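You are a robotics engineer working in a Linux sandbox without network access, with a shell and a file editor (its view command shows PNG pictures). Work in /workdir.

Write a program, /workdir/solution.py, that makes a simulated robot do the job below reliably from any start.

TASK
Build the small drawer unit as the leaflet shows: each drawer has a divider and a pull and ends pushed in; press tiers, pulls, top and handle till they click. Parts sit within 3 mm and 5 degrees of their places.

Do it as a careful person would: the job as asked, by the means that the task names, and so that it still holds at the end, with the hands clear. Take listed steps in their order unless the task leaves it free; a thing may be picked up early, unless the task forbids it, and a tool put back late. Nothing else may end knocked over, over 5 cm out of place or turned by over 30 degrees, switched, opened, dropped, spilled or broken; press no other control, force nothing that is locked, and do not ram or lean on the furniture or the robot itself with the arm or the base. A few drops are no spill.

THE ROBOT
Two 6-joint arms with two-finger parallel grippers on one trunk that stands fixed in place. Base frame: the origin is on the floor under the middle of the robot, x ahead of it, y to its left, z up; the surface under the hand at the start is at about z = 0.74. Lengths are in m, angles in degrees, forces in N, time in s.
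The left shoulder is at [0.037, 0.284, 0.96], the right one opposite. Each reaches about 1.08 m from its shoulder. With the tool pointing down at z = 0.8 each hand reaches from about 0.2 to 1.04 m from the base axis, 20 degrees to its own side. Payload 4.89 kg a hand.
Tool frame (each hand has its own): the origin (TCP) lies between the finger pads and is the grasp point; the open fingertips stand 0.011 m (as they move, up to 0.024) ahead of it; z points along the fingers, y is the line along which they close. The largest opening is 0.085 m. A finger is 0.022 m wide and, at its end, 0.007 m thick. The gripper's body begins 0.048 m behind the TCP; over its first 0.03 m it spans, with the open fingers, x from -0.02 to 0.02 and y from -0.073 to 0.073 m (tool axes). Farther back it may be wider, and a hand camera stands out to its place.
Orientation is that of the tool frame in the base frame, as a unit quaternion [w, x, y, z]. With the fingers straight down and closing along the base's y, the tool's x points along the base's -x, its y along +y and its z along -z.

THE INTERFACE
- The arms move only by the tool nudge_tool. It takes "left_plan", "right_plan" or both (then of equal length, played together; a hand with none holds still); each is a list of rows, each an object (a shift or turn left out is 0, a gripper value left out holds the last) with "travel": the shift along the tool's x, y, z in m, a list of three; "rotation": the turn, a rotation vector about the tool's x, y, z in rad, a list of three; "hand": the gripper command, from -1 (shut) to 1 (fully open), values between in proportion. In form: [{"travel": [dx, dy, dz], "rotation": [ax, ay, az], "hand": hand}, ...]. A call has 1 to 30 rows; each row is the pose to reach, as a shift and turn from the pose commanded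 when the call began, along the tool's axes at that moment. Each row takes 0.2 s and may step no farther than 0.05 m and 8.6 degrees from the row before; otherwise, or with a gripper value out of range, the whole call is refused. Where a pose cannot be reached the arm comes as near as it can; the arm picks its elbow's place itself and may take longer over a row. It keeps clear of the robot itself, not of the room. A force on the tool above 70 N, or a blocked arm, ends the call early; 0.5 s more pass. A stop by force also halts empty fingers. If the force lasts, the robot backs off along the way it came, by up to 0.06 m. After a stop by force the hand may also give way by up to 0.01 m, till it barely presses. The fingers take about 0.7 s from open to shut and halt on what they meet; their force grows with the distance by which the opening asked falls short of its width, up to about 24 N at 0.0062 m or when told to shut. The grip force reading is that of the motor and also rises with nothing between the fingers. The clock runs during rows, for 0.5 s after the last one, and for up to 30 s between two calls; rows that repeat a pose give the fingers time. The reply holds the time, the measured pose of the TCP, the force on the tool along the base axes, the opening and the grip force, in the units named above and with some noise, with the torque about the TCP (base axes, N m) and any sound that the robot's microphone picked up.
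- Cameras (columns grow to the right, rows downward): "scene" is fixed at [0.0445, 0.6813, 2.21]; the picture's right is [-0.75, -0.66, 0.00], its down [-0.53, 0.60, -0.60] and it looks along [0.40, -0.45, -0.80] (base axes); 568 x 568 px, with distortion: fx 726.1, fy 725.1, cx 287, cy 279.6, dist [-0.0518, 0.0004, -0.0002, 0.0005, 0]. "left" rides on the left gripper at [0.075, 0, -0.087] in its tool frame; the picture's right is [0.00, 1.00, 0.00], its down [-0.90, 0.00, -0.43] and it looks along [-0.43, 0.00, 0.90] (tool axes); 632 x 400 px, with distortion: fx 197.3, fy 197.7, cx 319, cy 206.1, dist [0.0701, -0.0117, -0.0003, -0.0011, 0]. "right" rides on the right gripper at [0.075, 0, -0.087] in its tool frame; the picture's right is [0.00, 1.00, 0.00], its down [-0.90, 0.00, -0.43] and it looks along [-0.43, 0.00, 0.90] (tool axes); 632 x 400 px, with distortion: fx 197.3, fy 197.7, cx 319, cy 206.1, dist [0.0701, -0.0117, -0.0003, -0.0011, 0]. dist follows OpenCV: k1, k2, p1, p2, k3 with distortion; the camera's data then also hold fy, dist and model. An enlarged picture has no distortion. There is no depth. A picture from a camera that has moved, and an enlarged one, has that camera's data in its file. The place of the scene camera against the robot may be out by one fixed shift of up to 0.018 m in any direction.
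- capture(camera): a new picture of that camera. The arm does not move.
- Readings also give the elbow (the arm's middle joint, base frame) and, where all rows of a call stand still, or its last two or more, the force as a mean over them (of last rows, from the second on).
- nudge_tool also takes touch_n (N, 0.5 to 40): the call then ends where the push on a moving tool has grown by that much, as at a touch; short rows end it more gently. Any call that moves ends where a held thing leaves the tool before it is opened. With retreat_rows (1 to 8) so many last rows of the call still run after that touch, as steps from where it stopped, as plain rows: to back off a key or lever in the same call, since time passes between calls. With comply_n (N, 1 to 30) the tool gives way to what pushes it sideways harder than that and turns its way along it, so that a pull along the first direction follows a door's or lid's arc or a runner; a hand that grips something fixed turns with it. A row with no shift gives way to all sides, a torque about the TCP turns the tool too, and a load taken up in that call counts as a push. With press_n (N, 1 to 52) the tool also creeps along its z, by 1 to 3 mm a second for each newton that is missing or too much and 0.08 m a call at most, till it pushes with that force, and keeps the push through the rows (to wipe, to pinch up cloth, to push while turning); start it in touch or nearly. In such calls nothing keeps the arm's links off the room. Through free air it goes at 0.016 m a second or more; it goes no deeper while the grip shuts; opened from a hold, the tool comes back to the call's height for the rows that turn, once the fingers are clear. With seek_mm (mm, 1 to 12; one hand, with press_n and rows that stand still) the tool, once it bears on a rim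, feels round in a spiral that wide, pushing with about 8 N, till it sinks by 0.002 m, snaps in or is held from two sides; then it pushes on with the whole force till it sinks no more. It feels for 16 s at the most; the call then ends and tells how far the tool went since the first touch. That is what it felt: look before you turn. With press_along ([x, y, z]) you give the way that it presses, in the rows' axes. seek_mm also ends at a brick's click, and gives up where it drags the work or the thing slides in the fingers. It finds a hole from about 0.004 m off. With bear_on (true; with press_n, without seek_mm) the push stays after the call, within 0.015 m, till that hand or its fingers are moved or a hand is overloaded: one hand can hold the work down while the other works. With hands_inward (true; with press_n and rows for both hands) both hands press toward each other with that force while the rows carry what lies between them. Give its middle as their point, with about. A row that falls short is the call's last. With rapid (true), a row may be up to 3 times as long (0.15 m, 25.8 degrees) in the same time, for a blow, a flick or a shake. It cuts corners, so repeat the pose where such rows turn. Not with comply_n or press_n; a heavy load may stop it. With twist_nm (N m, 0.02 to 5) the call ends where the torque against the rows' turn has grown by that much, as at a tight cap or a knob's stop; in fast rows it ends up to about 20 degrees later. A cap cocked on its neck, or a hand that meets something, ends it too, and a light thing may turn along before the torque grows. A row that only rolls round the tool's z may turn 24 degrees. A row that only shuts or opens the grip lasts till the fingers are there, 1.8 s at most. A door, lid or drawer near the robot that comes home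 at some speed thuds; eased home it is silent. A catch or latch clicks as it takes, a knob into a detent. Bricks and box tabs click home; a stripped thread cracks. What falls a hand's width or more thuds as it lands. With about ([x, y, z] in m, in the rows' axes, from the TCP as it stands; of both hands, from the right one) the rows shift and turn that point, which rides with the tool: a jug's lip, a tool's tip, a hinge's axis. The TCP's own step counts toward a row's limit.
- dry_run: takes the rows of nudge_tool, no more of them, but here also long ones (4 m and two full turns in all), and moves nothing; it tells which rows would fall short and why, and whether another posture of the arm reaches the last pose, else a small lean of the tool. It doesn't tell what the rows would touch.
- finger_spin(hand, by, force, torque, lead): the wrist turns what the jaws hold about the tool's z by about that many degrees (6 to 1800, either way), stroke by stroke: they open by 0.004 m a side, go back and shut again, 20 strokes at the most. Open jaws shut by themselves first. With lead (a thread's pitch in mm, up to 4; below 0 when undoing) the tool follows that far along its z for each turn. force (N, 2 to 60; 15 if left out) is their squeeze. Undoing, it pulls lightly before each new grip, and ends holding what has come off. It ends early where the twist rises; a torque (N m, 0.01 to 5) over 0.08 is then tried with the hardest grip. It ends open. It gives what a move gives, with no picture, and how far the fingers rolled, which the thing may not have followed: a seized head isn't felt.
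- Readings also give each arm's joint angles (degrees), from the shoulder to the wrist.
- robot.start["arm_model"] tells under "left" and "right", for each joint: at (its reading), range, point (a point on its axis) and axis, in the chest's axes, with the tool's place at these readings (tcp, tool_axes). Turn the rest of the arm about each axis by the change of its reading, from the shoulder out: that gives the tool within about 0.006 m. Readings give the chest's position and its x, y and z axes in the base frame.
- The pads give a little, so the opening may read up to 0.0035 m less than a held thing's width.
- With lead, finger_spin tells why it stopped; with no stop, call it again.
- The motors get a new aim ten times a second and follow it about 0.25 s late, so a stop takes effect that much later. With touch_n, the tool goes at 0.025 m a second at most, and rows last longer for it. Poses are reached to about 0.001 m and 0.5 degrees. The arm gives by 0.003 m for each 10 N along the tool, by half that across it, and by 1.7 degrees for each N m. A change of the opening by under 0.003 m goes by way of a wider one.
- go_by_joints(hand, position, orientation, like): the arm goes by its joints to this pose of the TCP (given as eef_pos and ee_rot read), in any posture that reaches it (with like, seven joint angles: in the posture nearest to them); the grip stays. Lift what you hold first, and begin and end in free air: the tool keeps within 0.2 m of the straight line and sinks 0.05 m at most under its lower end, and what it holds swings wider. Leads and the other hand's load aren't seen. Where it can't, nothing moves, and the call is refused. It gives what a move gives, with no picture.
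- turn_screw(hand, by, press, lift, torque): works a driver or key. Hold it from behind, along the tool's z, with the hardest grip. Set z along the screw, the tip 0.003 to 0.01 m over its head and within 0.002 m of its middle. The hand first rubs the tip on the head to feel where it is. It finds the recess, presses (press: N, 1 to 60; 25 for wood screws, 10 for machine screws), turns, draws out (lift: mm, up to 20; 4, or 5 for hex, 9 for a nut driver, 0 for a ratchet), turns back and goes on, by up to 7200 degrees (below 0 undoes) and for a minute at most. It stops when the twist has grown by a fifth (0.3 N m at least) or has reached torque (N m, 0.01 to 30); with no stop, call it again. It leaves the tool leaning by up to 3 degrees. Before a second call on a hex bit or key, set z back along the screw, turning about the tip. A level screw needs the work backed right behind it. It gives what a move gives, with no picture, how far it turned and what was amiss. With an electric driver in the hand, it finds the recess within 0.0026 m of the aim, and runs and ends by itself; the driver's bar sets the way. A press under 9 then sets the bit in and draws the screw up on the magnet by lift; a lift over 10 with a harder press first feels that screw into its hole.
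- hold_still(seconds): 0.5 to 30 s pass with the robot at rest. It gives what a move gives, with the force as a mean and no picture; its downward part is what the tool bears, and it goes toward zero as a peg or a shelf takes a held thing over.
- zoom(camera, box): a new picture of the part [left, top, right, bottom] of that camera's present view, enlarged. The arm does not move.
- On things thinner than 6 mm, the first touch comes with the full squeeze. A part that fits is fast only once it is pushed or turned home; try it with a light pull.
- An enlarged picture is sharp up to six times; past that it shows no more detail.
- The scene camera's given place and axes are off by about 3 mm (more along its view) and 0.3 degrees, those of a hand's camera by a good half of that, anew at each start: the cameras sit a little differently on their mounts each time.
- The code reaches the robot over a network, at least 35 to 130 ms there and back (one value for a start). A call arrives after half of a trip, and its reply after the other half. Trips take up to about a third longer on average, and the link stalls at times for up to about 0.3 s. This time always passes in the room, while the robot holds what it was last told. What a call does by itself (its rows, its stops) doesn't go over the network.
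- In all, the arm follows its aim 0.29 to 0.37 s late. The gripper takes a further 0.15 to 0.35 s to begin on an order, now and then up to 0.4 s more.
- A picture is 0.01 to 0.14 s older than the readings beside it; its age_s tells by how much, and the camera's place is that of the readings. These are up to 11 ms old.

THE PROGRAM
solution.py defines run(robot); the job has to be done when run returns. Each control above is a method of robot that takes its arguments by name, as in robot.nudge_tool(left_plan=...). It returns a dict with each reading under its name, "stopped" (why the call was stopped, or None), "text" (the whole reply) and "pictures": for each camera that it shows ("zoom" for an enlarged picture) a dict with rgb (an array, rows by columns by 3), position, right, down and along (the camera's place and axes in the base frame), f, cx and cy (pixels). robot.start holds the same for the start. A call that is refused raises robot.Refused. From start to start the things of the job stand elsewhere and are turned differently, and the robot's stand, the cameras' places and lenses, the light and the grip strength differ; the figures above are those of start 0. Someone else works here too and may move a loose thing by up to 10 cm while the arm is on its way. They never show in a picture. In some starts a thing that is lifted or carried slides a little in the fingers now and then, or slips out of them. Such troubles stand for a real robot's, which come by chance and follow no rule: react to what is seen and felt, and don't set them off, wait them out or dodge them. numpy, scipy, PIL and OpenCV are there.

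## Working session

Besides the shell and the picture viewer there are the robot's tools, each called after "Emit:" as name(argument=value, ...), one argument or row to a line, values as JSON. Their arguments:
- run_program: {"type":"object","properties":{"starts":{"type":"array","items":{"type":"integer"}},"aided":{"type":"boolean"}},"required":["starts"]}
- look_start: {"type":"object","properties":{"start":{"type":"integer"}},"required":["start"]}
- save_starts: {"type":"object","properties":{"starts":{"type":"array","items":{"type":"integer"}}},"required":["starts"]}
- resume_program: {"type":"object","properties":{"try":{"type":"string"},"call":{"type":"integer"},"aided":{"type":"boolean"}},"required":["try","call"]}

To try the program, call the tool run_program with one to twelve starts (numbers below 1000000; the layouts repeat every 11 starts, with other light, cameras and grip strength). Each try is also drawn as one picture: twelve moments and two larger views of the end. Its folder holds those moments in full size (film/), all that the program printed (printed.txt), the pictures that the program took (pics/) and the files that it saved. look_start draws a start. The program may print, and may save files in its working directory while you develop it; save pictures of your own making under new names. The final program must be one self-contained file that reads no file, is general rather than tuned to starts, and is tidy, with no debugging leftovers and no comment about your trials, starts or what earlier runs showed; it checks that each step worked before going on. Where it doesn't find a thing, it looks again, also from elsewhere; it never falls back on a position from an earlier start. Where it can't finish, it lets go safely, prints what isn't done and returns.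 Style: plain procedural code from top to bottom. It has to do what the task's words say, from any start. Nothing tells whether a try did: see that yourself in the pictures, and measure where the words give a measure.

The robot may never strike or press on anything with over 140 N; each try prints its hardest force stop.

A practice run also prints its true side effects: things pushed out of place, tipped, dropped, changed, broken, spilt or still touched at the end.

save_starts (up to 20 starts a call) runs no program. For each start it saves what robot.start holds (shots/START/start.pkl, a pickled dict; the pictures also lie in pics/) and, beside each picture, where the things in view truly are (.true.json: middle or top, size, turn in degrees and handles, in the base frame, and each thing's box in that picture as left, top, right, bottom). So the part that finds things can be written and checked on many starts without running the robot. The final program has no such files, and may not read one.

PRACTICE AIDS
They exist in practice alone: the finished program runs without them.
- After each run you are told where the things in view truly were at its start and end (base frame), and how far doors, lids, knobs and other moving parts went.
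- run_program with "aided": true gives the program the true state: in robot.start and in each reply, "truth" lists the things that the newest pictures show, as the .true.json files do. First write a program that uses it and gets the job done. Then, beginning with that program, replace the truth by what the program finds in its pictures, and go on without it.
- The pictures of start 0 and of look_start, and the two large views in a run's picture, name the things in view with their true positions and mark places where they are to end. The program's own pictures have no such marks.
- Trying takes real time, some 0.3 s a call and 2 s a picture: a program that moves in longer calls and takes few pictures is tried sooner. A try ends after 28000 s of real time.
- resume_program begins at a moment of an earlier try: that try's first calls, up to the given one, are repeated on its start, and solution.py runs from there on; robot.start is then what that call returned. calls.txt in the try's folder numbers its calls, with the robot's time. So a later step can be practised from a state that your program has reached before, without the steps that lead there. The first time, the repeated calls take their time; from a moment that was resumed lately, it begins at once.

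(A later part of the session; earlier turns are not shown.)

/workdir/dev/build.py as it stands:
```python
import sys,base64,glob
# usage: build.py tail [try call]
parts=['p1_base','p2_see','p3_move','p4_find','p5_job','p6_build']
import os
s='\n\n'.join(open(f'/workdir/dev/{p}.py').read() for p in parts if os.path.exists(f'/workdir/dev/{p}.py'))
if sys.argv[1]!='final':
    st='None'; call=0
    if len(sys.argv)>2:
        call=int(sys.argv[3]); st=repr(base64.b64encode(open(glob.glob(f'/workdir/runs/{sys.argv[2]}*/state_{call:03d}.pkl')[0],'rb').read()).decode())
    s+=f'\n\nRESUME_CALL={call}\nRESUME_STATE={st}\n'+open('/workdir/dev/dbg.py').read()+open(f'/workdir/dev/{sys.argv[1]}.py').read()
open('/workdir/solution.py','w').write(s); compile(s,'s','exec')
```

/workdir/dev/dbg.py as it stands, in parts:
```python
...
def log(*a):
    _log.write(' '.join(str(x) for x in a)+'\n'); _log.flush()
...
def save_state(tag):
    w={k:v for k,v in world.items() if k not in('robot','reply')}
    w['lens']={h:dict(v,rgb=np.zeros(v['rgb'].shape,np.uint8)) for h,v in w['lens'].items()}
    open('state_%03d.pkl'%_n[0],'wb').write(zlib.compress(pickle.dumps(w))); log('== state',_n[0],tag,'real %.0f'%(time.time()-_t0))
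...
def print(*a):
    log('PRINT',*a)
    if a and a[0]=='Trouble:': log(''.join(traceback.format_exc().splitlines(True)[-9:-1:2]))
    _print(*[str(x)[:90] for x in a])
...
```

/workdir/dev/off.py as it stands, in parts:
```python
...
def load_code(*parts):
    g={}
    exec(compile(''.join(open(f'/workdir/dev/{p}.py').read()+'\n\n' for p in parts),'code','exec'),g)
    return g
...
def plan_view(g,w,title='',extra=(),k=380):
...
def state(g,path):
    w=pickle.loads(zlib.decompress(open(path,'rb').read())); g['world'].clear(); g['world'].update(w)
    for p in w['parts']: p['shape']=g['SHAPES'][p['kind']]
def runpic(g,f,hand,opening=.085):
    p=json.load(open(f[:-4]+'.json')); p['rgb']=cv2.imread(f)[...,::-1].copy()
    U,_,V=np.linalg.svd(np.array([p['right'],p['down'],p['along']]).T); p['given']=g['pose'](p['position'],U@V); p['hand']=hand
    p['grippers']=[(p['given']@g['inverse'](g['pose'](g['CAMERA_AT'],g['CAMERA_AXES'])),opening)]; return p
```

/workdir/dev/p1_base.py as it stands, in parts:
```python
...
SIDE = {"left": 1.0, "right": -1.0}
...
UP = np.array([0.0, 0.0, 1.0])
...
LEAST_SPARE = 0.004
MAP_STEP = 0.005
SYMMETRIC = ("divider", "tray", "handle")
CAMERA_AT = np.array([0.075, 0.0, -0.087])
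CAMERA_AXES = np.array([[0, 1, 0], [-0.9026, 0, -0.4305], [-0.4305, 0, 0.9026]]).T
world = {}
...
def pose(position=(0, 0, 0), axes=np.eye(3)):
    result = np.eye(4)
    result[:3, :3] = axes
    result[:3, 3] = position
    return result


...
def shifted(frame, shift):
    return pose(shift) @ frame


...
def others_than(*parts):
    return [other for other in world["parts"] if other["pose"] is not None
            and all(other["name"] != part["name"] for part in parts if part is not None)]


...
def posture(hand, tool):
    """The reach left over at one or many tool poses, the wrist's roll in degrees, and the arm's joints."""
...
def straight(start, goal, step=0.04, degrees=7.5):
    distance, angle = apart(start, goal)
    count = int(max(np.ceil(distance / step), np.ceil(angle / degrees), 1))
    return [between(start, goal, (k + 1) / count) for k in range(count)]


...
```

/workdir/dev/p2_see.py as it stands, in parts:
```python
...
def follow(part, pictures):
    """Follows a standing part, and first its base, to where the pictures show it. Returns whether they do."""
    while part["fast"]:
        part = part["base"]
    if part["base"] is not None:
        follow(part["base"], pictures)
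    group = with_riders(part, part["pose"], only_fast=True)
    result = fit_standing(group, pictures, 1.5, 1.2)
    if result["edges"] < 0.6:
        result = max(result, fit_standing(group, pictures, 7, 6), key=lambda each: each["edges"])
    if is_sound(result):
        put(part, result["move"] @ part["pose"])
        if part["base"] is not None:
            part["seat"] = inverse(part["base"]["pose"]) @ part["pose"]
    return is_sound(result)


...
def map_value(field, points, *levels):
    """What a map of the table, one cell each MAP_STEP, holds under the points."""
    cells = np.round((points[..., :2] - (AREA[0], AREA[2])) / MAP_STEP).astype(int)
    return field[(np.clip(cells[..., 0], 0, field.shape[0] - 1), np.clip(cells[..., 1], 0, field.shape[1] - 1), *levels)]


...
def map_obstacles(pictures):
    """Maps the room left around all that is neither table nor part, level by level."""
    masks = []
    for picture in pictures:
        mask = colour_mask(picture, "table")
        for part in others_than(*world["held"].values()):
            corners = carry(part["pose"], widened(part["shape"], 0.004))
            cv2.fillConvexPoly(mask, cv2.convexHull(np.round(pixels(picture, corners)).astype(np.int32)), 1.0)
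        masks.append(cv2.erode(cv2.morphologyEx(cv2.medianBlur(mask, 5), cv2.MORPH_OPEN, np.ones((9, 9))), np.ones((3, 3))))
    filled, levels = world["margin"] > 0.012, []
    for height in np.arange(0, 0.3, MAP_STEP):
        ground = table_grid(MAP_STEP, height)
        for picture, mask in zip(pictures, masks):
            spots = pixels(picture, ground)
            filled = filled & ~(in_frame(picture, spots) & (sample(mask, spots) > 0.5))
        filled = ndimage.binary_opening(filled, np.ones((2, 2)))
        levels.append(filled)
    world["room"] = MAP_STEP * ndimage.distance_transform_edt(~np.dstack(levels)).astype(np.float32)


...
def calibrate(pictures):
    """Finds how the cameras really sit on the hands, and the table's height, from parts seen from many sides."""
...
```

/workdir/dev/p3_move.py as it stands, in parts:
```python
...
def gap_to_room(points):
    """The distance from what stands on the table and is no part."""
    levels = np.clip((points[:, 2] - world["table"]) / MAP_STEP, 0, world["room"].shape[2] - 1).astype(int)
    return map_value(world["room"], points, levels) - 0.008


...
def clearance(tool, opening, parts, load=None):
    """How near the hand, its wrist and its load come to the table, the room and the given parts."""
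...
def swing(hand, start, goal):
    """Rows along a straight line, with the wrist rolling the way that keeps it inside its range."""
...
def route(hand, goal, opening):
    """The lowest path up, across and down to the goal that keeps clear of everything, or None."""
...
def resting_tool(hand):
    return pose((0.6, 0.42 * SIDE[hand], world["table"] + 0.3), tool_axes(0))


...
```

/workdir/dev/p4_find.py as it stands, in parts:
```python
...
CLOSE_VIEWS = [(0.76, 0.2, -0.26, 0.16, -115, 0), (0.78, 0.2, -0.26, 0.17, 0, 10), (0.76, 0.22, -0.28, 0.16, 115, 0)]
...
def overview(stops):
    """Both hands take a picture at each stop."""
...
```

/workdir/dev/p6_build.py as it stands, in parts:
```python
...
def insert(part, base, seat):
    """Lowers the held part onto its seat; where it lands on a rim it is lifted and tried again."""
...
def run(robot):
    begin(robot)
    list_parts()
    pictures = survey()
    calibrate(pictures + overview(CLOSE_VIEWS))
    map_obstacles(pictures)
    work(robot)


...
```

Emit:
run_program(
  starts=[5,1],
)

```text
start 5: the program ran to its end; ended at 215 s after 101 calls; force stops 0; side effects: tier drawer2 is still touched; picture: runs/017_start5/film.png
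truly, at the start (base frame, m): grey tier middle [0.701, -0.099, 0.765], turned -75.0 degrees; frosted drawer middle [0.689, -0.264, 0.758], turned -91.0 degrees; drawer divider middle [0.84, 0.255, 0.761], turned -109.0 degrees; frosted drawer middle [0.73, -0.409, 0.758], turned -93.0 degrees; drawer divider middle [0.874, 0.244, 0.761], turned -109.0 degrees; frosted drawer middle [0.922, -0.136, 0.758], turned -104.0 degrees; drawer divider middle [0.907, 0.232, 0.761], turned -109.0 degrees; purple tier middle [0.702, 0.262, 0.765], turned 124.0 degrees; yellow tier middle [0.711, 0.077, 0.765], turned -88.0 degrees; top tray middle [0.917, 0.053, 0.748], turned 27.0 degrees; carry handle middle [0.942, 0.22, 0.767], turned -109.0 degrees; drawer pull middle [0.857, -0.347, 0.749], turned -113.0 degrees; drawer pull middle [0.986, -0.263, 0.749], turned 68.0 degrees; drawer pull middle [0.897, -0.282, 0.749], turned -148.0 degrees; boxwood sprig middle [0.667, 0.387, 0.771], turned -90.0 degrees; boxwood sprig middle [0.721, 0.387, 0.771], turned -90.0 degrees
truly, at the end (base frame, m): grey tier middle [0.74, -0.061, 0.765], turned -90.0 degrees; frosted drawer middle [0.738, -0.061, 0.761], turned -90.0 degrees; drawer divider middle [0.84, 0.255, 0.761], turned -109.0 degrees; frosted drawer middle [0.731, -0.41, 0.824], turned -93.0 degrees; drawer divider middle [0.874, 0.244, 0.761], turned -109.0 degrees; frosted drawer middle [0.922, -0.136, 0.758], turned -104.0 degrees; drawer divider middle [0.75, -0.061, 0.761], turned -90.0 degrees; purple tier middle [0.74, -0.061, 0.809], turned -90.0 degrees; yellow tier middle [0.711, 0.077, 0.765], turned -88.0 degrees; top tray middle [0.917, 0.053, 0.748], turned 27.0 degrees; carry handle middle [0.942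, 0.22, 0.767], turned -109.0 degrees; drawer pull middle [0.669, -0.061, 0.77], turned -90.0 degrees; drawer pull middle [0.986, -0.263, 0.749], turned 68.0 degrees; drawer pull middle [0.897, -0.282, 0.749], turned -148.0 degrees; beech parts holder middle [0.892, 0.237, 0.748], turned -109.0 degrees; leaflet middle [1.136, -0.023, 0.873], turned -89.0 degrees
Trouble: the left hand could not give way
Trouble: no free way for the left hand
Trouble: no free way for the left hand
Trouble: no free way for the left hand
Trouble: no free way for the left hand
Trouble: no free way for the left hand
CRASH

start 1: the program ran to its end; ended at 89 s after 35 calls; force stops 0; side effects: none; picture: runs/017_start1/film.png
truly, at the start (base frame, m): grey tier middle [0.909, -0.115, 0.765], turned -79.0 degrees; frosted drawer middle [0.718, -0.18, 0.758], turned -161.0 degrees; drawer divider middle [0.855, 0.232, 0.761], turned -76.0 degrees; frosted drawer middle [0.71, -0.41, 0.758], turned 78.0 degrees; drawer divider middle [0.889, 0.24, 0.761], turned -76.0 degrees; frosted drawer middle [0.934, -0.249, 0.758], turned -87.0 degrees; drawer divider middle [0.923, 0.249, 0.761], turned -76.0 degrees; purple tier middle [0.719, 0.232, 0.765], turned -52.0 degrees; yellow tier middle [0.711, 0.026, 0.765], turned -32.0 degrees; top tray middle [0.908, 0.062, 0.748], turned 25.0 degrees; carry handle middle [0.959, 0.257, 0.767], turned -76.0 degrees; drawer pull middle [0.923, -0.393, 0.749], turned 91.0 degrees; drawer pull middle [0.863, -0.435, 0.749], turned 165.0 degrees; drawer pull middle [0.991, -0.393, 0.749], turned -9.0 degrees; boxwood sprig middle [0.667, 0.387, 0.771], turned -90.0 degrees; boxwood sprig middle [0.721, 0.387, 0.771],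 turned -90.0 degrees
truly, at the end (base frame, m): grey tier middle [0.842, -0.131, 0.765], turned -79.0 degrees; frosted drawer middle [0.718, -0.18, 0.758], turned -161.0 degrees; drawer divider middle [0.855, 0.232, 0.761], turned -76.0 degrees; frosted drawer middle [0.71, -0.41, 0.758], turned 78.0 degrees; drawer divider middle [0.889, 0.24, 0.761], turned -76.0 degrees; frosted drawer middle [0.934, -0.249, 0.758], turned -87.0 degrees; drawer divider middle [0.923, 0.249, 0.761], turned -76.0 degrees; purple tier middle [0.719, 0.232, 0.765], turned -52.0 degrees; yellow tier middle [1.065, 0.342, 0.765], turned -60.0 degrees; top tray middle [0.908, 0.062, 0.748], turned 25.0 degrees; carry handle middle [0.959, 0.257, 0.767], turned -76.0 degrees; drawer pull middle [0.923, -0.393, 0.749], turned 91.0 degrees; drawer pull middle [0.863, -0.435, 0.749], turned 165.0 degrees; drawer pull middle [0.991, -0.393, 0.749], turned -9.0 degrees; yellow grass sprig middle [0.937, 0.453, 0.771], turned -90.0 degrees; boxwood sprig middle [0.883, 0.453, 0.771], turned -90.0 degrees
Trouble: the grey tier is not where it was
Trouble: no free way for the left hand
Trouble: no free way for the left hand
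Trouble: no free way for the left hand
Trouble: no free way for the left hand
Trouble: no free way for the left hand
CRASH
```

```bash
cd /workdir && grep -v "^#\|^  best" runs/017_start5/log.txt | cut -c1-150 | head -90; ls runs/017_start5/state* runs/017_start1/state*; grep -v "^  best" runs/017_start1/log.txt | cut -c1-150 | sed -n 9,40p
```

```text
>> survey 
<< survey [('grey tier', [703.0, -97.0, 740.0, -75]), ('yellow tier', [711.0, 76.0, 740.0, -88]), ('purple tier', [702.0, 261.0, 740.0, 124]), ('top t
== state 21 grey tier real 84
>> advance grey tier
>> pick_up ('grey tier', 'right', 'tilt', 0, 'w', 3.0, [-48.0, 4.0, 42.0], 0.2)
  fit1 grey tier ['r'] e0.74 c0.86 [569] [0.0, 0.1, 0.0, 0.0, 0.0, -0.05]
>> set_down ('grey tier', [740.0, -60.0, 739.2, 0.0, 0.0, -90.0])
  fit2 grey tier ['r'] e0.90 c0.93 [402] [0.1, 0.2, 2.4, -0.05, -0.18, -0.07]
<< refit_in_hand [0.1, 0.2, 2.4, -0.05, -0.18, -0.07]
<< guide [-0.5, 0.2, -0.1, 0.18, 0.28, 0.07]
<< guide [0.2, -0.2, 3.7, 0.18, 0.28, 0.07]
  fit3 grey tier ['r'] e0.78 c0.83 [527] [-0.2, -0.2, 0.0, 0.0, 0.0, 0.07]
== state 33 drawer real 124
>> advance drawer
>> pick_up ('drawer 1', 'right', 'tilt', 0, 'w', 2.4, [0.0, -62.0, 31.0], 0.0)
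  fit4 drawer 1 ['r'] e0.77 c0.99 [561] [-0.4, -0.4, 0.0, 0.0, 0.0, -0.04]
  fit5 drawer 1 ['r', 'l'] e0.71 c0.99 [356, 504] [0.5, 0.3, -0.6, -0.22, -0.0, -0.01]
<< refit_in_hand [0.5, 0.3, -0.6, -0.22, -0.0, -0.01]
  fit6 grey tier ['r', 'l'] e0.62 c0.74 [250, 411] [-0.5, -0.6, 0.0, 0.0, 0.0, -0.06]
<< guide [1.8, -0.4, -0.2, -0.05, 0.0, -0.33]
<< guide [-0.2, -0.3, 1.9, 0.11, 0.0, 0.16]
<< guide [-0.4, -0.8, -0.1, 0.11, 0.0, 0.16]
  fit7 grey tier ['r', 'l'] e0.57 c0.65 [365, 420] [0.7, 0.3, 0.0, 0.0, 0.0, 0.19]
  fit8 grey tier ['r', 'l'] e0.57 c0.65 [365, 419] [0.7, 0.3, 0.0, 0.0, 0.0, 0.19]
  fit9 drawer 1 ['r', 'l'] e0.69 c0.88 [458, 298] [-0.4, 0.0, 0.2, -0.0, -0.05, -0.15]
<< inspect ('drawer 1', [-0.0, -0.4, 0.2, 0.05, -0.0, -0.15])
== state 51 pull real 191
>> advance pull
>> pick_up ('pull 2', 'right', 'tilt', 0, 'w', 24.0, [0.0, 0.0, 27.0], 0.1)
  fit10 pull 2 ['r'] e0.74 c0.84 [385] [-1.9, -2.1, 0.0, 0.0, 0.0, -0.04]
  fit11 pull 2 ['r', 'l'] e0.69 c0.71 [267, 189] [-0.7, 0.3, 0.4, 0.33, -0.28, 0.43]
<< refit_in_hand [-0.7, 0.4, 0.4, 0.33, -0.28, 0.43]
  fit12 grey tier ['r', 'l'] e0.59 c0.60 [31, 458] [0.1, 0.1, 0.0, 0.0, 0.0, -0.14]
  fit13 grey tier ['r', 'l'] e0.59 c0.60 [32, 460] [0.1, 0.1, 0.0, 0.0, 0.0, -0.14]
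  fit14 drawer 1 ['r', 'l'] e0.66 c0.91 [117, 321] [-0.3, 0.0, 0.0, 0.0, 0.0, 0.22]
<< guide [-1.5, 0.4, -0.4, 0.33, 0.28, -0.07]
<< guide [0.2, -0.3, 2.6, 0.17, -0.2, -0.07]
  fit15 grey tier ['r', 'l'] e0.62 c0.57 [47, 453] [0.0, 0.1, 0.0, 0.0, 0.0, 0.01]
  fit16 drawer 1 ['r', 'l'] e0.59 c0.96 [62, 286] [-0.3, -0.3, 0.0, 0.0, 0.0, -0.17]
  fit17 drawer 1 ['r', 'l'] e0.59 c0.95 [62, 286] [-0.3, -0.3, 0.0, 0.0, 0.0, -0.17]
  fit18 pull 2 ['r', 'l'] e0.76 c0.70 [346, 295] [-0.1, 0.1, 0.1, 0.2, -0.24, -0.06]
<< inspect ('pull 2', [-0.1, -0.0, 0.1, 0.24, 0.2, -0.06])
== state 66 divider real 231
>> advance divider
>> pick_up ('divider 3', 'left', 'tilt', 0, 'w', 2.9, [0.0, 0.0, 38.0], 0.1)
  fit19 rack ['l'] e0.64 c0.97 [188] [0.8, 1.2, 0.0, 0.0, 0.0, 0.08]
  fit20 divider 3 ['l'] e0.94 c0.83 [165] [-0.4, 0.2, 0.0, 0.0, 0.0, -0.15]
  fit21 divider 3 ['l', 'r'] e0.67 c0.94 [91, 126] [1.5, 0.1, 1.3, -0.07, 0.06, 0.09]
<< refit_in_hand [1.5, 0.1, 1.3, -0.07, 0.06, 0.09]
  fit22 grey tier ['l', 'r'] e0.65 c0.76 [213, 569] [-0.3, -0.6, 0.0, 0.0, 0.0, 0.03]
  fit23 drawer 1+pull 2 ['l', 'r'] e0.65 c0.87 [566, 551] [0.4, 0.4, 0.0, 0.0, 0.0, -0.04]
<< guide [-0.4, 0.6, -0.5, 0.23, 0.06, -0.12]
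<< guide [0.6, 0.4, 2.4, 0.23, 0.06, -0.12]
  fit24 grey tier ['l', 'r'] e0.64 c0.73 [219, 503] [0.1, -0.3, 0.0, 0.0, 0.0, -0.04]
  fit25 drawer 1+pull 2 ['l', 'r'] e0.62 c0.84 [483, 532] [-0.3, -0.3, 0.0, 0.0, 0.0, 0.22]
  fit26 divider 3 ['l', 'r'] e0.80 c0.94 [98, 126] [0.2, -0.2, -0.4, 0.17, 0.33, 0.27]
<< inspect ('divider 3', [0.2, 0.1, -0.4, -0.33, 0.17, 0.27])
== state 81 purple tier real 277
>> advance purple tier
>> pick_up ('purple tier', 'left', 'tilt', 0, 'w', 3.0, [-48.0, 4.0, 42.0], 0.9)
  fit27 purple tier ['l'] e0.66 c0.89 [486] [-0.3, -0.6, 0.0, 0.0, 0.0, -0.01]
  fit28 purple tier ['l', 'r'] e0.61 c0.87 [327, 430] [0.4, 0.5, 0.7, -0.04, -0.2, -0.16]
<< refit_in_hand [0.4, 0.5, 0.7, -0.04, -0.2, -0.16]
  fit29 grey tier ['l', 'r'] e0.59 c0.81 [86, 327] [0.3, 1.1, 0.0, 0.0, 0.0, 0.12]
  fit30 grey tier ['l', 'r'] e0.58 c0.82 [69, 317] [0.3, 1.1, 0.0, 0.0, 0.0, 0.17]
<< guide [0.7, -0.3, 0.5, -0.15, -0.19, -0.01]
<< guide [0.6, 0.2, 2.6, -0.03, -0.08, 0.1]
  fit31 grey tier ['l', 'r'] e0.68 c0.64 [130, 305] [0.1, -0.9, 0.0, 0.0, 0.0, -0.13]
  fit32 purple tier ['l', 'r'] e0.71 c0.93 [557, 660] [0.1, 0.2, -0.0, -0.07, -0.07, -0.05]
<< inspect ('purple tier', [-0.1, 0.1, -0.0, 0.07, -0.07, -0.05])
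== state 96 drawer real 322
>> advance drawer
>> pick_up ('drawer 2', 'right', 'tilt', 0, 'w', 2.4, [0.0, -62.0, 31.0], 0.0)
  fit33 drawer 2 ['r'] e0.78 c1.00 [603] [-0.6, -0.2, 0.0, 0.0, 0.0, -0.06]
PRINT Trouble: the left hand could not give way
  File "solution.py", line 1388, in join
    ~~~~~~^^^^^^^^^^^^^^^^^^
    travel(hand, shifted(base["pose"] @ entry @ gate, 0.022 * UP) @ inverse(part["grip"]))
  File "solution.py", line 942, in travel

== state 101 recover real 337
>> recover None
PRINT Trouble: no free way for the left hand
  File "solution.py", line 1508, in recover
    ~~~~^^
    travel(hand, resting_tool(hand))
  File "solution.py", line 938, in travel

== state 101 recover real 338
>> recover None
runs/017_start1/state_021.pkl
runs/017_start1/state_033.pkl
runs/017_start1/state_035.pkl
runs/017_start5/state_021.pkl
runs/017_start5/state_033.pkl
runs/017_start5/state_051.pkl
runs/017_start5/state_066.pkl
runs/017_start5/state_081.pkl
runs/017_start5/state_096.pkl
runs/017_start5/state_101.pkl
#19 t44.8 l[18] [760.2, 220.6, 899.9] F[0.1, 0.2, 0.0] o85.5 r[18] [760.9, -279.8, 898.7] F[-0.2, -0.3, -0.1] o85.2   
== state 21 grey tier real 85
>> advance grey tier
>> pick_up ('yellow tier', 'left', 'tilt', 25, 'w', 3.0, [-48.0, -26.0, 44.0], 14.1)
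#22 t61.6 l[11] [655.7, 27.2, 831.3] F[0.5, 0.2, -0.2] o14.4   
  fit1 yellow tier ['l'] e0.63 c0.98 [544] [1.2, 1.2, 0.0, 0.0, 0.0, -0.22]
#24 t64.9 l[11] [657.0, 28.1, 784.9] F[-0.4, 1.0, -0.4] o14.4 {'touch_n': 5}  
#25 t66.5 l[1] [658.0, 28.8, 785.3] F[0.2, 0.0, 0.3] o2.8   
#26 t69.0 l[9] [656.0, 28.3, 850.1] F[0.7, 0.2, -0.8] o2.8   
>> set_down ('yellow tier', [1065.0, 345.0, 739.8, 0.0, 0.0, -60.0])
#27 t73.7 l[17] [1019.7, 375.3, 851.4] F[0.4, -0.5, -1.5] o2.8   
  fit2 yellow tier ['l'] e0.62 c0.96 [290] [1.6, -0.2, 0.3, -0.59, -0.11, 0.01]
<< refit_in_hand [1.6, -0.3, 0.3, -0.59, -0.11, 0.01]
#29 t75.0 l[1] [1020.3, 374.9, 846.7] F[0.2, -0.5, -1.1] o2.8   
<< guide [-0.6, 1.2, 0.1, -0.12, 0.12, 0.18]
#30 t79.2 l[17] [1020.0, 371.6, 785.3] F[0.6, -0.6, 0.4] o2.8 {'touch_n': 3} STOP:stopped in row 17 (left hand): the force on the tool changed by as m
<< guide [2.7, -1.0, 5.1, 0.09, -0.29, -0.39]
#31 t81.1 l[1] [1020.0, 371.6, 785.4] F[0.2, 0.1, -0.1] o13.9   
#32 t83.0 l[6] [1019.2, 372.1, 833.4] F[1.1, -0.1, 0.4] o13.9   
  fit3 yellow tier ['l'] e0.55 c0.96 [513] [0.5, -3.0, 0.0, 0.0, 0.0, -0.6]
  fit4 yellow tier ['l'] e0.55 c0.96 [509] [0.5, -3.0, 0.0, 0.0, 0.0, -0.59]
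== state 33 grey tier real 133
>> advance grey tier
>> pick_up ('grey tier', 'right', 'tilt', 5, 'w', 3.0, [48.0, 2.0, 43.0], 0.6)
#34 t88.5 r[19] [920.8, -163.1, 833.0] F[-0.2, 0.4, -0.3] o14.5   
  fit5 grey tier ['r'] e0.19 c0.49 [150] [-0.1, -1.7, 0.0, 0.0, 0.0, 0.03]
  fit6 grey tier ['r'] e0.10 c0.56 [58] [7.5, -7.5, 0.0, 0.0, 0.0, -8.35]
PRINT Trouble: the grey tier is not where it was
    return lay_foundation()
    pick_up(grey, plan)
  File "solution.py", line 1612, in g
  File "solution.py", line 1153, in pick_up
```

```bash
cd /workdir && python - <<'E'
s=open('dev/off.py').read()
s=s.replace("    for p in w['parts']: p['shape']=g['SHAPES'][p['kind']]\n","    for p in w['parts']: p['shape']=g['SHAPES'][p['kind']]\n    rep={}\n    for h in('left','right'):\n        T=w['aim'][h]; q=g['Rotation'].from_matrix(T[:3,:3]).as_quat(); rep.update({h+'_eef_pos':T[:3,3],h+'_ee_rot':np.roll(q,1),h+'_force':[0,0,0],h+'_opening':w['held'][h]['grasp']['width'] if w['held'][h] else .014})\n    g['world']['reply']=w.get('last_reply',rep)\n")
s+='''
ALL=('p1_base','p2_see','p3_move','p4_find','p5_job','p6_build')
'''
open('dev/off.py','w').write(s)
s=open('dev/dbg.py').read()
s=s.replace("    w['lens']=","    w['last_reply']={k:v for k,v in world['reply'].items() if k not in('pictures','truth')}\n    w['lens']=")
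open('dev/dbg.py','w').write(s)
E
cat > tmp/r1.py <<'E'
import sys; sys.path.insert(0,'dev')
from off import *
g=load_code(*ALL); globals().update(g)
for f in ('runs/017_start5/state_101.pkl','runs/017_start1/state_035.pkl'):
    state(g,f); h='left'; s=world['aim'][h]; e=resting_tool(h)
    print(s[:3,3],posture(h,s)[:2],clearance(s,.014,others_than()),clearance(e,.014,others_than()),posture(h,e)[:2])
    top=shifted(s,(e[2,3]-s[2,3])*UP)
    print([round(1000*clearance(t,.014,others_than())) for t in straight(s,top)+swing(h,top,e)])
    print(route(h,e,.014) is None)
    cv2.imwrite('tmp/a.png',np.hstack([plan_view(g,world,k=600),cv2.resize(np.dstack([(world['room'][...,-1]==0)*255]*3).astype(np.uint8),None,fx=3,fy=3,interpolation=0)]))
E
python tmp/r1.py
```

```text
[ 0.74451859 -0.01303627  0.8704828 ] (np.float64(0.10090905365340974), np.float64(-22.757923396154734)) 0.01965947997484782 0.013925823271274566 (np.float64(0.28562093819876977), np.float64(14.365056943150972))
[25, 25, 25, 25, 25, 25, 25, 25, 25, 25, 25, 25, 25, 12, -8, -3, 14]
True
[1.01947809 0.37355686 0.83324909] (np.float64(0.04270691619829414), np.float64(-25.09776303251534)) 0.017822067141532897 0.01572281390428543 (np.float64(0.2854134891316007), np.float64(14.369375653223125))
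[25, 25, 25, 25, 25, 25, 16, -11, -33, -51, -58, -58, -53, -47, -27, -2, 16]
True
```

View /workdir/tmp/a.png

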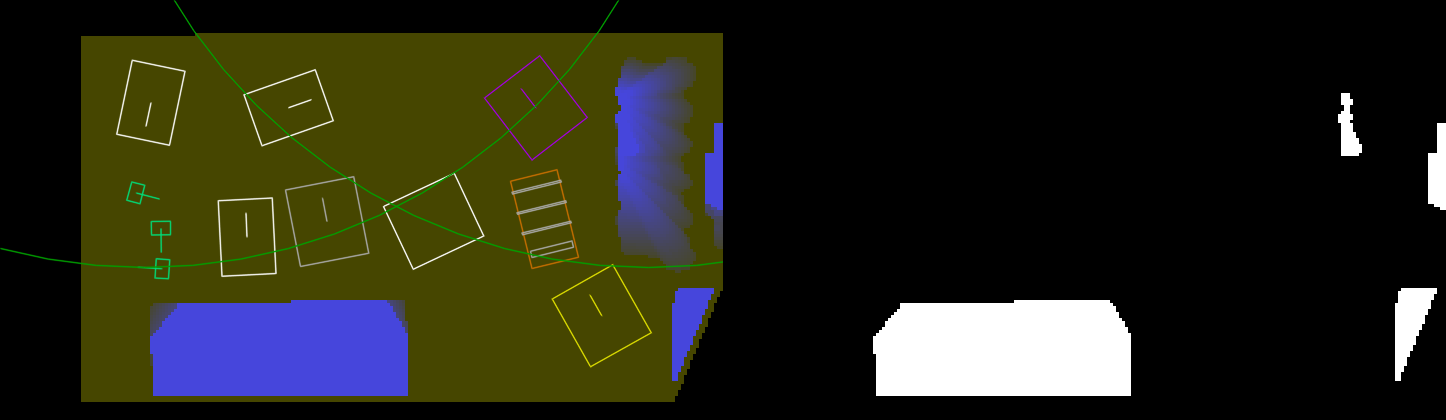

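```bash
cd /workdir && python - <<'E'
def sub(f,a,b,n=1):
    s=open('dev/'+f).read(); assert a in s,(f,a); open('dev/'+f,'w').write(s.replace(a,b))
sub('p1_base.py','MAP_STEP = 0.005\n','MAP_STEP = 0.005\nMAP_HEIGHT = 0.27\n')
sub('p2_see.py','np.arange(0, 0.3, MAP_STEP)','np.arange(0, MAP_HEIGHT, MAP_STEP)')
sub('p3_move.py','''    levels = np.clip((points[:, 2] - world["table"]) / MAP_STEP, 0, world["room"].shape[2] - 1).astype(int)
    return map_value(world["room"], points, levels) - 0.008''','''    heights = points[:, 2] - world["table"]
    levels = np.clip(heights / MAP_STEP, 0, world["room"].shape[2] - 1).astype(int)
    return np.hypot(map_value(world["room"], points, levels), np.maximum(0, heights - MAP_HEIGHT)) - 0.008''')
sub('p3_move.py','pose((0.6, 0.42 * SIDE[hand], world["table"] + 0.3)','pose((0.6, 0.4 * SIDE[hand], world["table"] + 0.32)')
sub('p6_build.py','''    calibrate(pictures + overview(CLOSE_VIEWS))
    map_obstacles(pictures)''','''    pictures += overview(CLOSE_VIEWS)
    calibrate(pictures)
    map_obstacles(pictures)''')
sub('p2_see.py','if result["edges"] < 0.6:','if result["edges"] < 0.52:')
sub('p5_job.py','if result["edges"] < 0.6:','if result["edges"] < 0.55:')
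E
cat > dev/sub.py <<'E'
def sub(f,a,b):
    s=open('/workdir/dev/'+f).read(); assert a in s,(f,a); open('/workdir/dev/'+f,'w').write(s.replace(a,b))
def cut(f,a,z,b):
    s=open('/workdir/dev/'+f).read(); i=s.index(a); j=s.index(z,i+1) if z else len(s); open('/workdir/dev/'+f,'w').write(s[:i]+b+s[j:])
E
python dev/build.py full
```

```text
(no output)
```

Emit:
run_program(
  starts=[5,1],
)

```text
start 5: the program ran to its end; ended at 638 s after 315 calls; force stops 0; side effects: none; picture: runs/018_start5/film.png
truly, at the start (base frame, m): grey tier middle [0.701, -0.099, 0.765], turned -75.0 degrees; frosted drawer middle [0.689, -0.264, 0.758], turned -91.0 degrees; drawer divider middle [0.84, 0.255, 0.761], turned -109.0 degrees; frosted drawer middle [0.73, -0.409, 0.758], turned -93.0 degrees; drawer divider middle [0.874, 0.244, 0.761], turned -109.0 degrees; frosted drawer middle [0.922, -0.136, 0.758], turned -104.0 degrees; drawer divider middle [0.907, 0.232, 0.761], turned -109.0 degrees; purple tier middle [0.702, 0.262, 0.765], turned 124.0 degrees; yellow tier middle [0.711, 0.077, 0.765], turned -88.0 degrees; top tray middle [0.917, 0.053, 0.748], turned 27.0 degrees; carry handle middle [0.942, 0.22, 0.767], turned -109.0 degrees; drawer pull middle [0.857, -0.347, 0.749], turned -113.0 degrees; drawer pull middle [0.986, -0.263, 0.749], turned 68.0 degrees; drawer pull middle [0.897, -0.282, 0.749], turned -148.0 degrees; boxwood sprig middle [0.667, 0.387, 0.771], turned -90.0 degrees; boxwood sprig middle [0.721, 0.387, 0.771], turned -90.0 degrees
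truly, at the end (base frame, m): grey tier middle [0.744, -0.059, 0.765], turned -90.0 degrees; frosted drawer middle [0.742, -0.059, 0.761], turned -90.0 degrees; drawer divider middle [0.755, -0.059, 0.849], turned -90.0 degrees; frosted drawer middle [0.742, -0.059, 0.805], turned -90.0 degrees; drawer divider middle [0.754, -0.059, 0.805], turned -90.0 degrees; frosted drawer middle [0.743, -0.058, 0.849], turned -90.0 degrees; drawer divider middle [0.754, -0.059, 0.761], turned -90.0 degrees; purple tier middle [0.744, -0.059, 0.809], turned -90.0 degrees; yellow tier middle [0.744, -0.059, 0.853], turned -90.0 degrees; top tray middle [0.744, -0.059, 0.881], turned 89.0 degrees; carry handle middle [0.744, -0.059, 0.897], turned -90.0 degrees; drawer pull middle [0.672, -0.059, 0.77], turned -90.0 degrees; drawer pull middle [0.673, -0.058, 0.859], turned -90.0 degrees; drawer pull middle [0.672, -0.059, 0.814], turned -90.0 degrees; boxwood sprig middle [0.667, 0.387, 0.771], turned -90.0 degrees; yellow grass sprig middle [0.667, 0.453, 0.771], turned -90.0 degrees
Done.

start 1: the program ran to its end; ended at 763 s after 368 calls; force stops 0; side effects: none; picture: runs/018_start1/film.png
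truly, at the start (base frame, m): grey tier middle [0.909, -0.115, 0.765], turned -79.0 degrees; frosted drawer middle [0.718, -0.18, 0.758], turned -161.0 degrees; drawer divider middle [0.855, 0.232, 0.761], turned -76.0 degrees; frosted drawer middle [0.71, -0.41, 0.758], turned 78.0 degrees; drawer divider middle [0.889, 0.24, 0.761], turned -76.0 degrees; frosted drawer middle [0.934, -0.249, 0.758], turned -87.0 degrees; drawer divider middle [0.923, 0.249, 0.761], turned -76.0 degrees; purple tier middle [0.719, 0.232, 0.765], turned -52.0 degrees; yellow tier middle [0.711, 0.026, 0.765], turned -32.0 degrees; top tray middle [0.908, 0.062, 0.748], turned 25.0 degrees; carry handle middle [0.959, 0.257, 0.767], turned -76.0 degrees; drawer pull middle [0.923, -0.393, 0.749], turned 91.0 degrees; drawer pull middle [0.863, -0.435, 0.749], turned 165.0 degrees; drawer pull middle [0.991, -0.393, 0.749], turned -9.0 degrees; boxwood sprig middle [0.667, 0.387, 0.771], turned -90.0 degrees; boxwood sprig middle [0.721, 0.387, 0.771], turned -90.0 degrees
truly, at the end (base frame, m): grey tier middle [0.75, -0.015, 0.765], turned -91.0 degrees; frosted drawer middle [0.748, -0.015, 0.849], turned -91.0 degrees; drawer divider middle [0.76, -0.014, 0.761], turned -92.0 degrees; frosted drawer middle [0.749, -0.015, 0.805], turned -91.0 degrees; drawer divider middle [0.76, -0.015, 0.805], turned -91.0 degrees; frosted drawer middle [0.749, -0.014, 0.761], turned -92.0 degrees; drawer divider middle [0.76, -0.015, 0.849], turned -91.0 degrees; purple tier middle [0.75, -0.015, 0.809], turned -91.0 degrees; yellow tier middle [0.75, -0.015, 0.853], turned -91.0 degrees; top tray middle [0.75, -0.015, 0.881], turned 89.0 degrees; carry handle middle [0.75, -0.015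, 0.897], turned -91.0 degrees; drawer pull middle [0.679, -0.013, 0.814], turned -92.0 degrees; drawer pull middle [0.679, -0.013, 0.77], turned -91.0 degrees; drawer pull middle [0.679, -0.013, 0.859], turned -92.0 degrees; boxwood sprig middle [0.667, 0.387, 0.771], turned -90.0 degrees; yellow grass sprig middle [0.667, 0.453, 0.771], turned -90.0 degrees
Done.
```

```bash
cd /workdir && cat > tmp/sum.py <<'E'
import sys,re,glob,ast
# one line per move
for d in sorted(sum((glob.glob(f'/workdir/runs/{a}*') for a in sys.argv[1:] if not a.startswith('-')),[])):
    L=open(d+'/log.txt').read().split('\n'); print('##',d.split('/')[-1],L[-2][:40]); out=[]; cur=None
    for l in L:
        if l.startswith('== state'): call=l.split()[2]
        if l.startswith(('>> advance','>> recover','>> push_in')): cur=dict(t='@'+call+' '+l[3:].replace('advance ','')[:50],e=[],n=0,x=''); out.append(cur)
        if cur is None: continue
        if l.startswith('>> pick_up'): a=ast.literal_eval(l[11:]); cur['t']+=' [%s %s t%d w%g]'%(a[0],a[1][0],a[3],a[5])
        m=re.match(r'  fit\d+ (.*) \[.*\] e([\d.]+) c([\d.]+)',l)
        if m: cur['e'].append((float(m[2]),float(m[3])))
        if l.startswith('<< refit_in_hand'):
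            v=ast.literal_eval(l[17:])
            if max(map(abs,v[:3]))>2.5 or max(map(abs,v[3:]))>1.5: cur['x']+=' SLID'+str(v)
        if "'touch_n': 3" in l: cur['n']+=1
        if 'heard' in l: cur['x']+=' '+l[l.index('heard:')+7:]
        if 'STOP:' in l and 'changed by as much' not in l: cur['x']+=' '+l.split()[0]+l[l.index('STOP:'):][:90]
        if l.startswith('>> press'): cur['x']+=' PRESS'
        if l.startswith('>> set_down'): cur['x']+=' down'+str([round(v) for v in ast.literal_eval(l[12:])[1][:2]])
        if l.startswith('<< inspect'): v=ast.literal_eval(l[11:])[1]; cur['x']+=' ok' if max(map(abs,v))<1.2 else ' off'+str(v)
        if l.startswith('PRINT'): cur['x']+=' !'+l[6:]
        if l.startswith('<< drawers_out'): cur['x']+=' out'+str([round(-1-v[1],1) for v in ast.literal_eval(l[15:])])
        if l.startswith('<< survey'): cur['x']+=' lost'+str([n for n,p in ast.literal_eval(l[10:]) if p is None])
    for c in out:
        plain=c['n']<=1 and c['x'].strip() in('ok','snap ok') and min(c['e'])[0]>.5
        if '-a' in sys.argv or not plain: print(c['t'],'n%d'%c['n'],'e%.2f c%.2f'%(min(c['e'])[0],min(v for _,v in c['e'])) if c['e'] else '',c['x'])
E
python tmp/sum.py 018 -a
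```

```text
## 018_start1 == end real 1187
@21 grey tier [yellow tier l t25 w3] n1 e0.57 c0.96  down[1065, 345]
@33 grey tier [grey tier r t5 w3] n1 e0.62 c0.79  down[740, -20]
@45 drawer [drawer 3 r t0 w2.4] n2 e0.22 c0.63  off[-0.2, -1.6, -0.1, -0.24, -0.37, 0.36]
@62 pull [pull 2 r t0 w24] n1 e0.60 c0.37  snap ok
@77 divider [divider 1 l t0 w2.9] n3 e0.45 c0.65  SLID[0.1, -0.3, -3.0, -1.47, 0.4, 0.04] off[0.0, 0.4, 0.4, 1.61, 0.11, 0.26]
@100 purple tier [purple tier l t0 w3] n1 e0.61 c0.66  snap off[1.0, -0.2, 1.2, 0.11, -0.13, -0.02]
@114 drawer [drawer 2 r t0 w2.4] n2 e0.58 c0.62  ok
@133 pull [pull 1 r t0 w24] n1 e0.56 c0.54  snap ok
@150 divider [divider 2 l t0 w2.9] n1 e0.44 c0.73  off[0.2, -0.4, 1.4, 0.96, 0.73, 0.55]
@165 yellow tier [yellow tier l t25 w3] n1 e0.61 c0.69  snap ok
@180 drawer [drawer 1 r t0 w2.4] n1 e0.76 c1.00  down[750, -225]
@192 drawer [drawer 1 r t0 w2.4] n2 e0.56 c0.68  ok
@210 pull [pull 3 r t15 w24] n3 e0.26 c0.29  snap off[-1.8, -0.1, 0.7, -0.17, -0.33, -0.49]
@233 divider [divider 3 l t0 w2.9] n8 e0.42 c0.78  SLID[-2.1, -0.4, -1.2, -1.65, -0.19, 0.23] SLID[-2.4, -0.4, -1.3, -1.57, -0.02, 0.25] SLID[-2.3, -0.3, -1.6, -1.72, 0.23, 0.08] SLID[-2.0, -0.3, -1.4, -1.73, 0.34, 0.04] off[-1.0, -1.3, 2.2, 0.61, 1.08, 0.93]
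@275 top tray [top tray l t0 w3] n2 e0.66 c0.53  off[0.1, -0.6, 1.8, -0.18, 0.21, 0.06] PRESS snap ok
@301 handle [handle l t15 w10.6] n10 e0.50 c0.76  snap ok out[0.0, 0.0, 2.8]
@301 push_in ('drawer 3', [0.0, -3.8, 3.0, 0.0, 0.0, -0 n0 e0.64 c0.67  out[-1.0, -0.8, -0.6] !Done. 
## 018_start5 == end real 991
@21 grey tier [grey tier r t0 w3] n1 e0.73 c0.81  down[740, -60]
@33 drawer [drawer 1 r t0 w2.4] n2 e0.57 c0.66  ok
@51 pull [pull 2 r t0 w24] n1 e0.56 c0.58  snap ok
@66 divider [divider 3 l t0 w2.9] n2 e0.57 c0.72  ok
@84 purple tier [purple tier l t0 w3] n1 e0.58 c0.67  off[1.1, -0.1, 1.4, 0.03, -0.0, -0.07] PRESS snap ok
@106 drawer [drawer 2 r t0 w2.4] n2 e0.66 c0.67  ok
@124 pull [pull 1 r t0 w24] n1 e0.46 c0.60  snap ok
@139 divider [divider 2 l t0 w2.9] n1 e0.47 c0.73  off[-0.8, 0.5, 0.9, 1.58, 0.58, 0.72]
@154 yellow tier [yellow tier l t0 w3] n1 e0.70 c0.68  snap ok
@169 drawer [drawer 3 r t0 w2.4] n1 e0.81 c1.00  down[855, -225]
@181 drawer [drawer 3 r t0 w2.4] n2 e0.62 c0.72  ok
@199 pull [pull 3 r t25 w24] n1 e0.46 c0.63  snap ok
@216 divider [divider 1 l t0 w2.9] n1 e0.49 c0.70  ok
@231 top tray [top tray l t0 w3] n7 e0.63 c0.62  off[-0.4, -0.0, 2.0, 0.08, 0.07, 0.08] PRESS snap ok
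@278 handle [handle l t0 w10.6] n3 e0.52 c0.71  SLID[-0.9, -0.6, 0.9, -1.53, 1.29, -0.22] SLID[-0.9, -0.7, 1.3, -1.82, 1.78, -0.17] ok PRESS snap ok out[0.4, 0.5, -0.6] !Done. 
```

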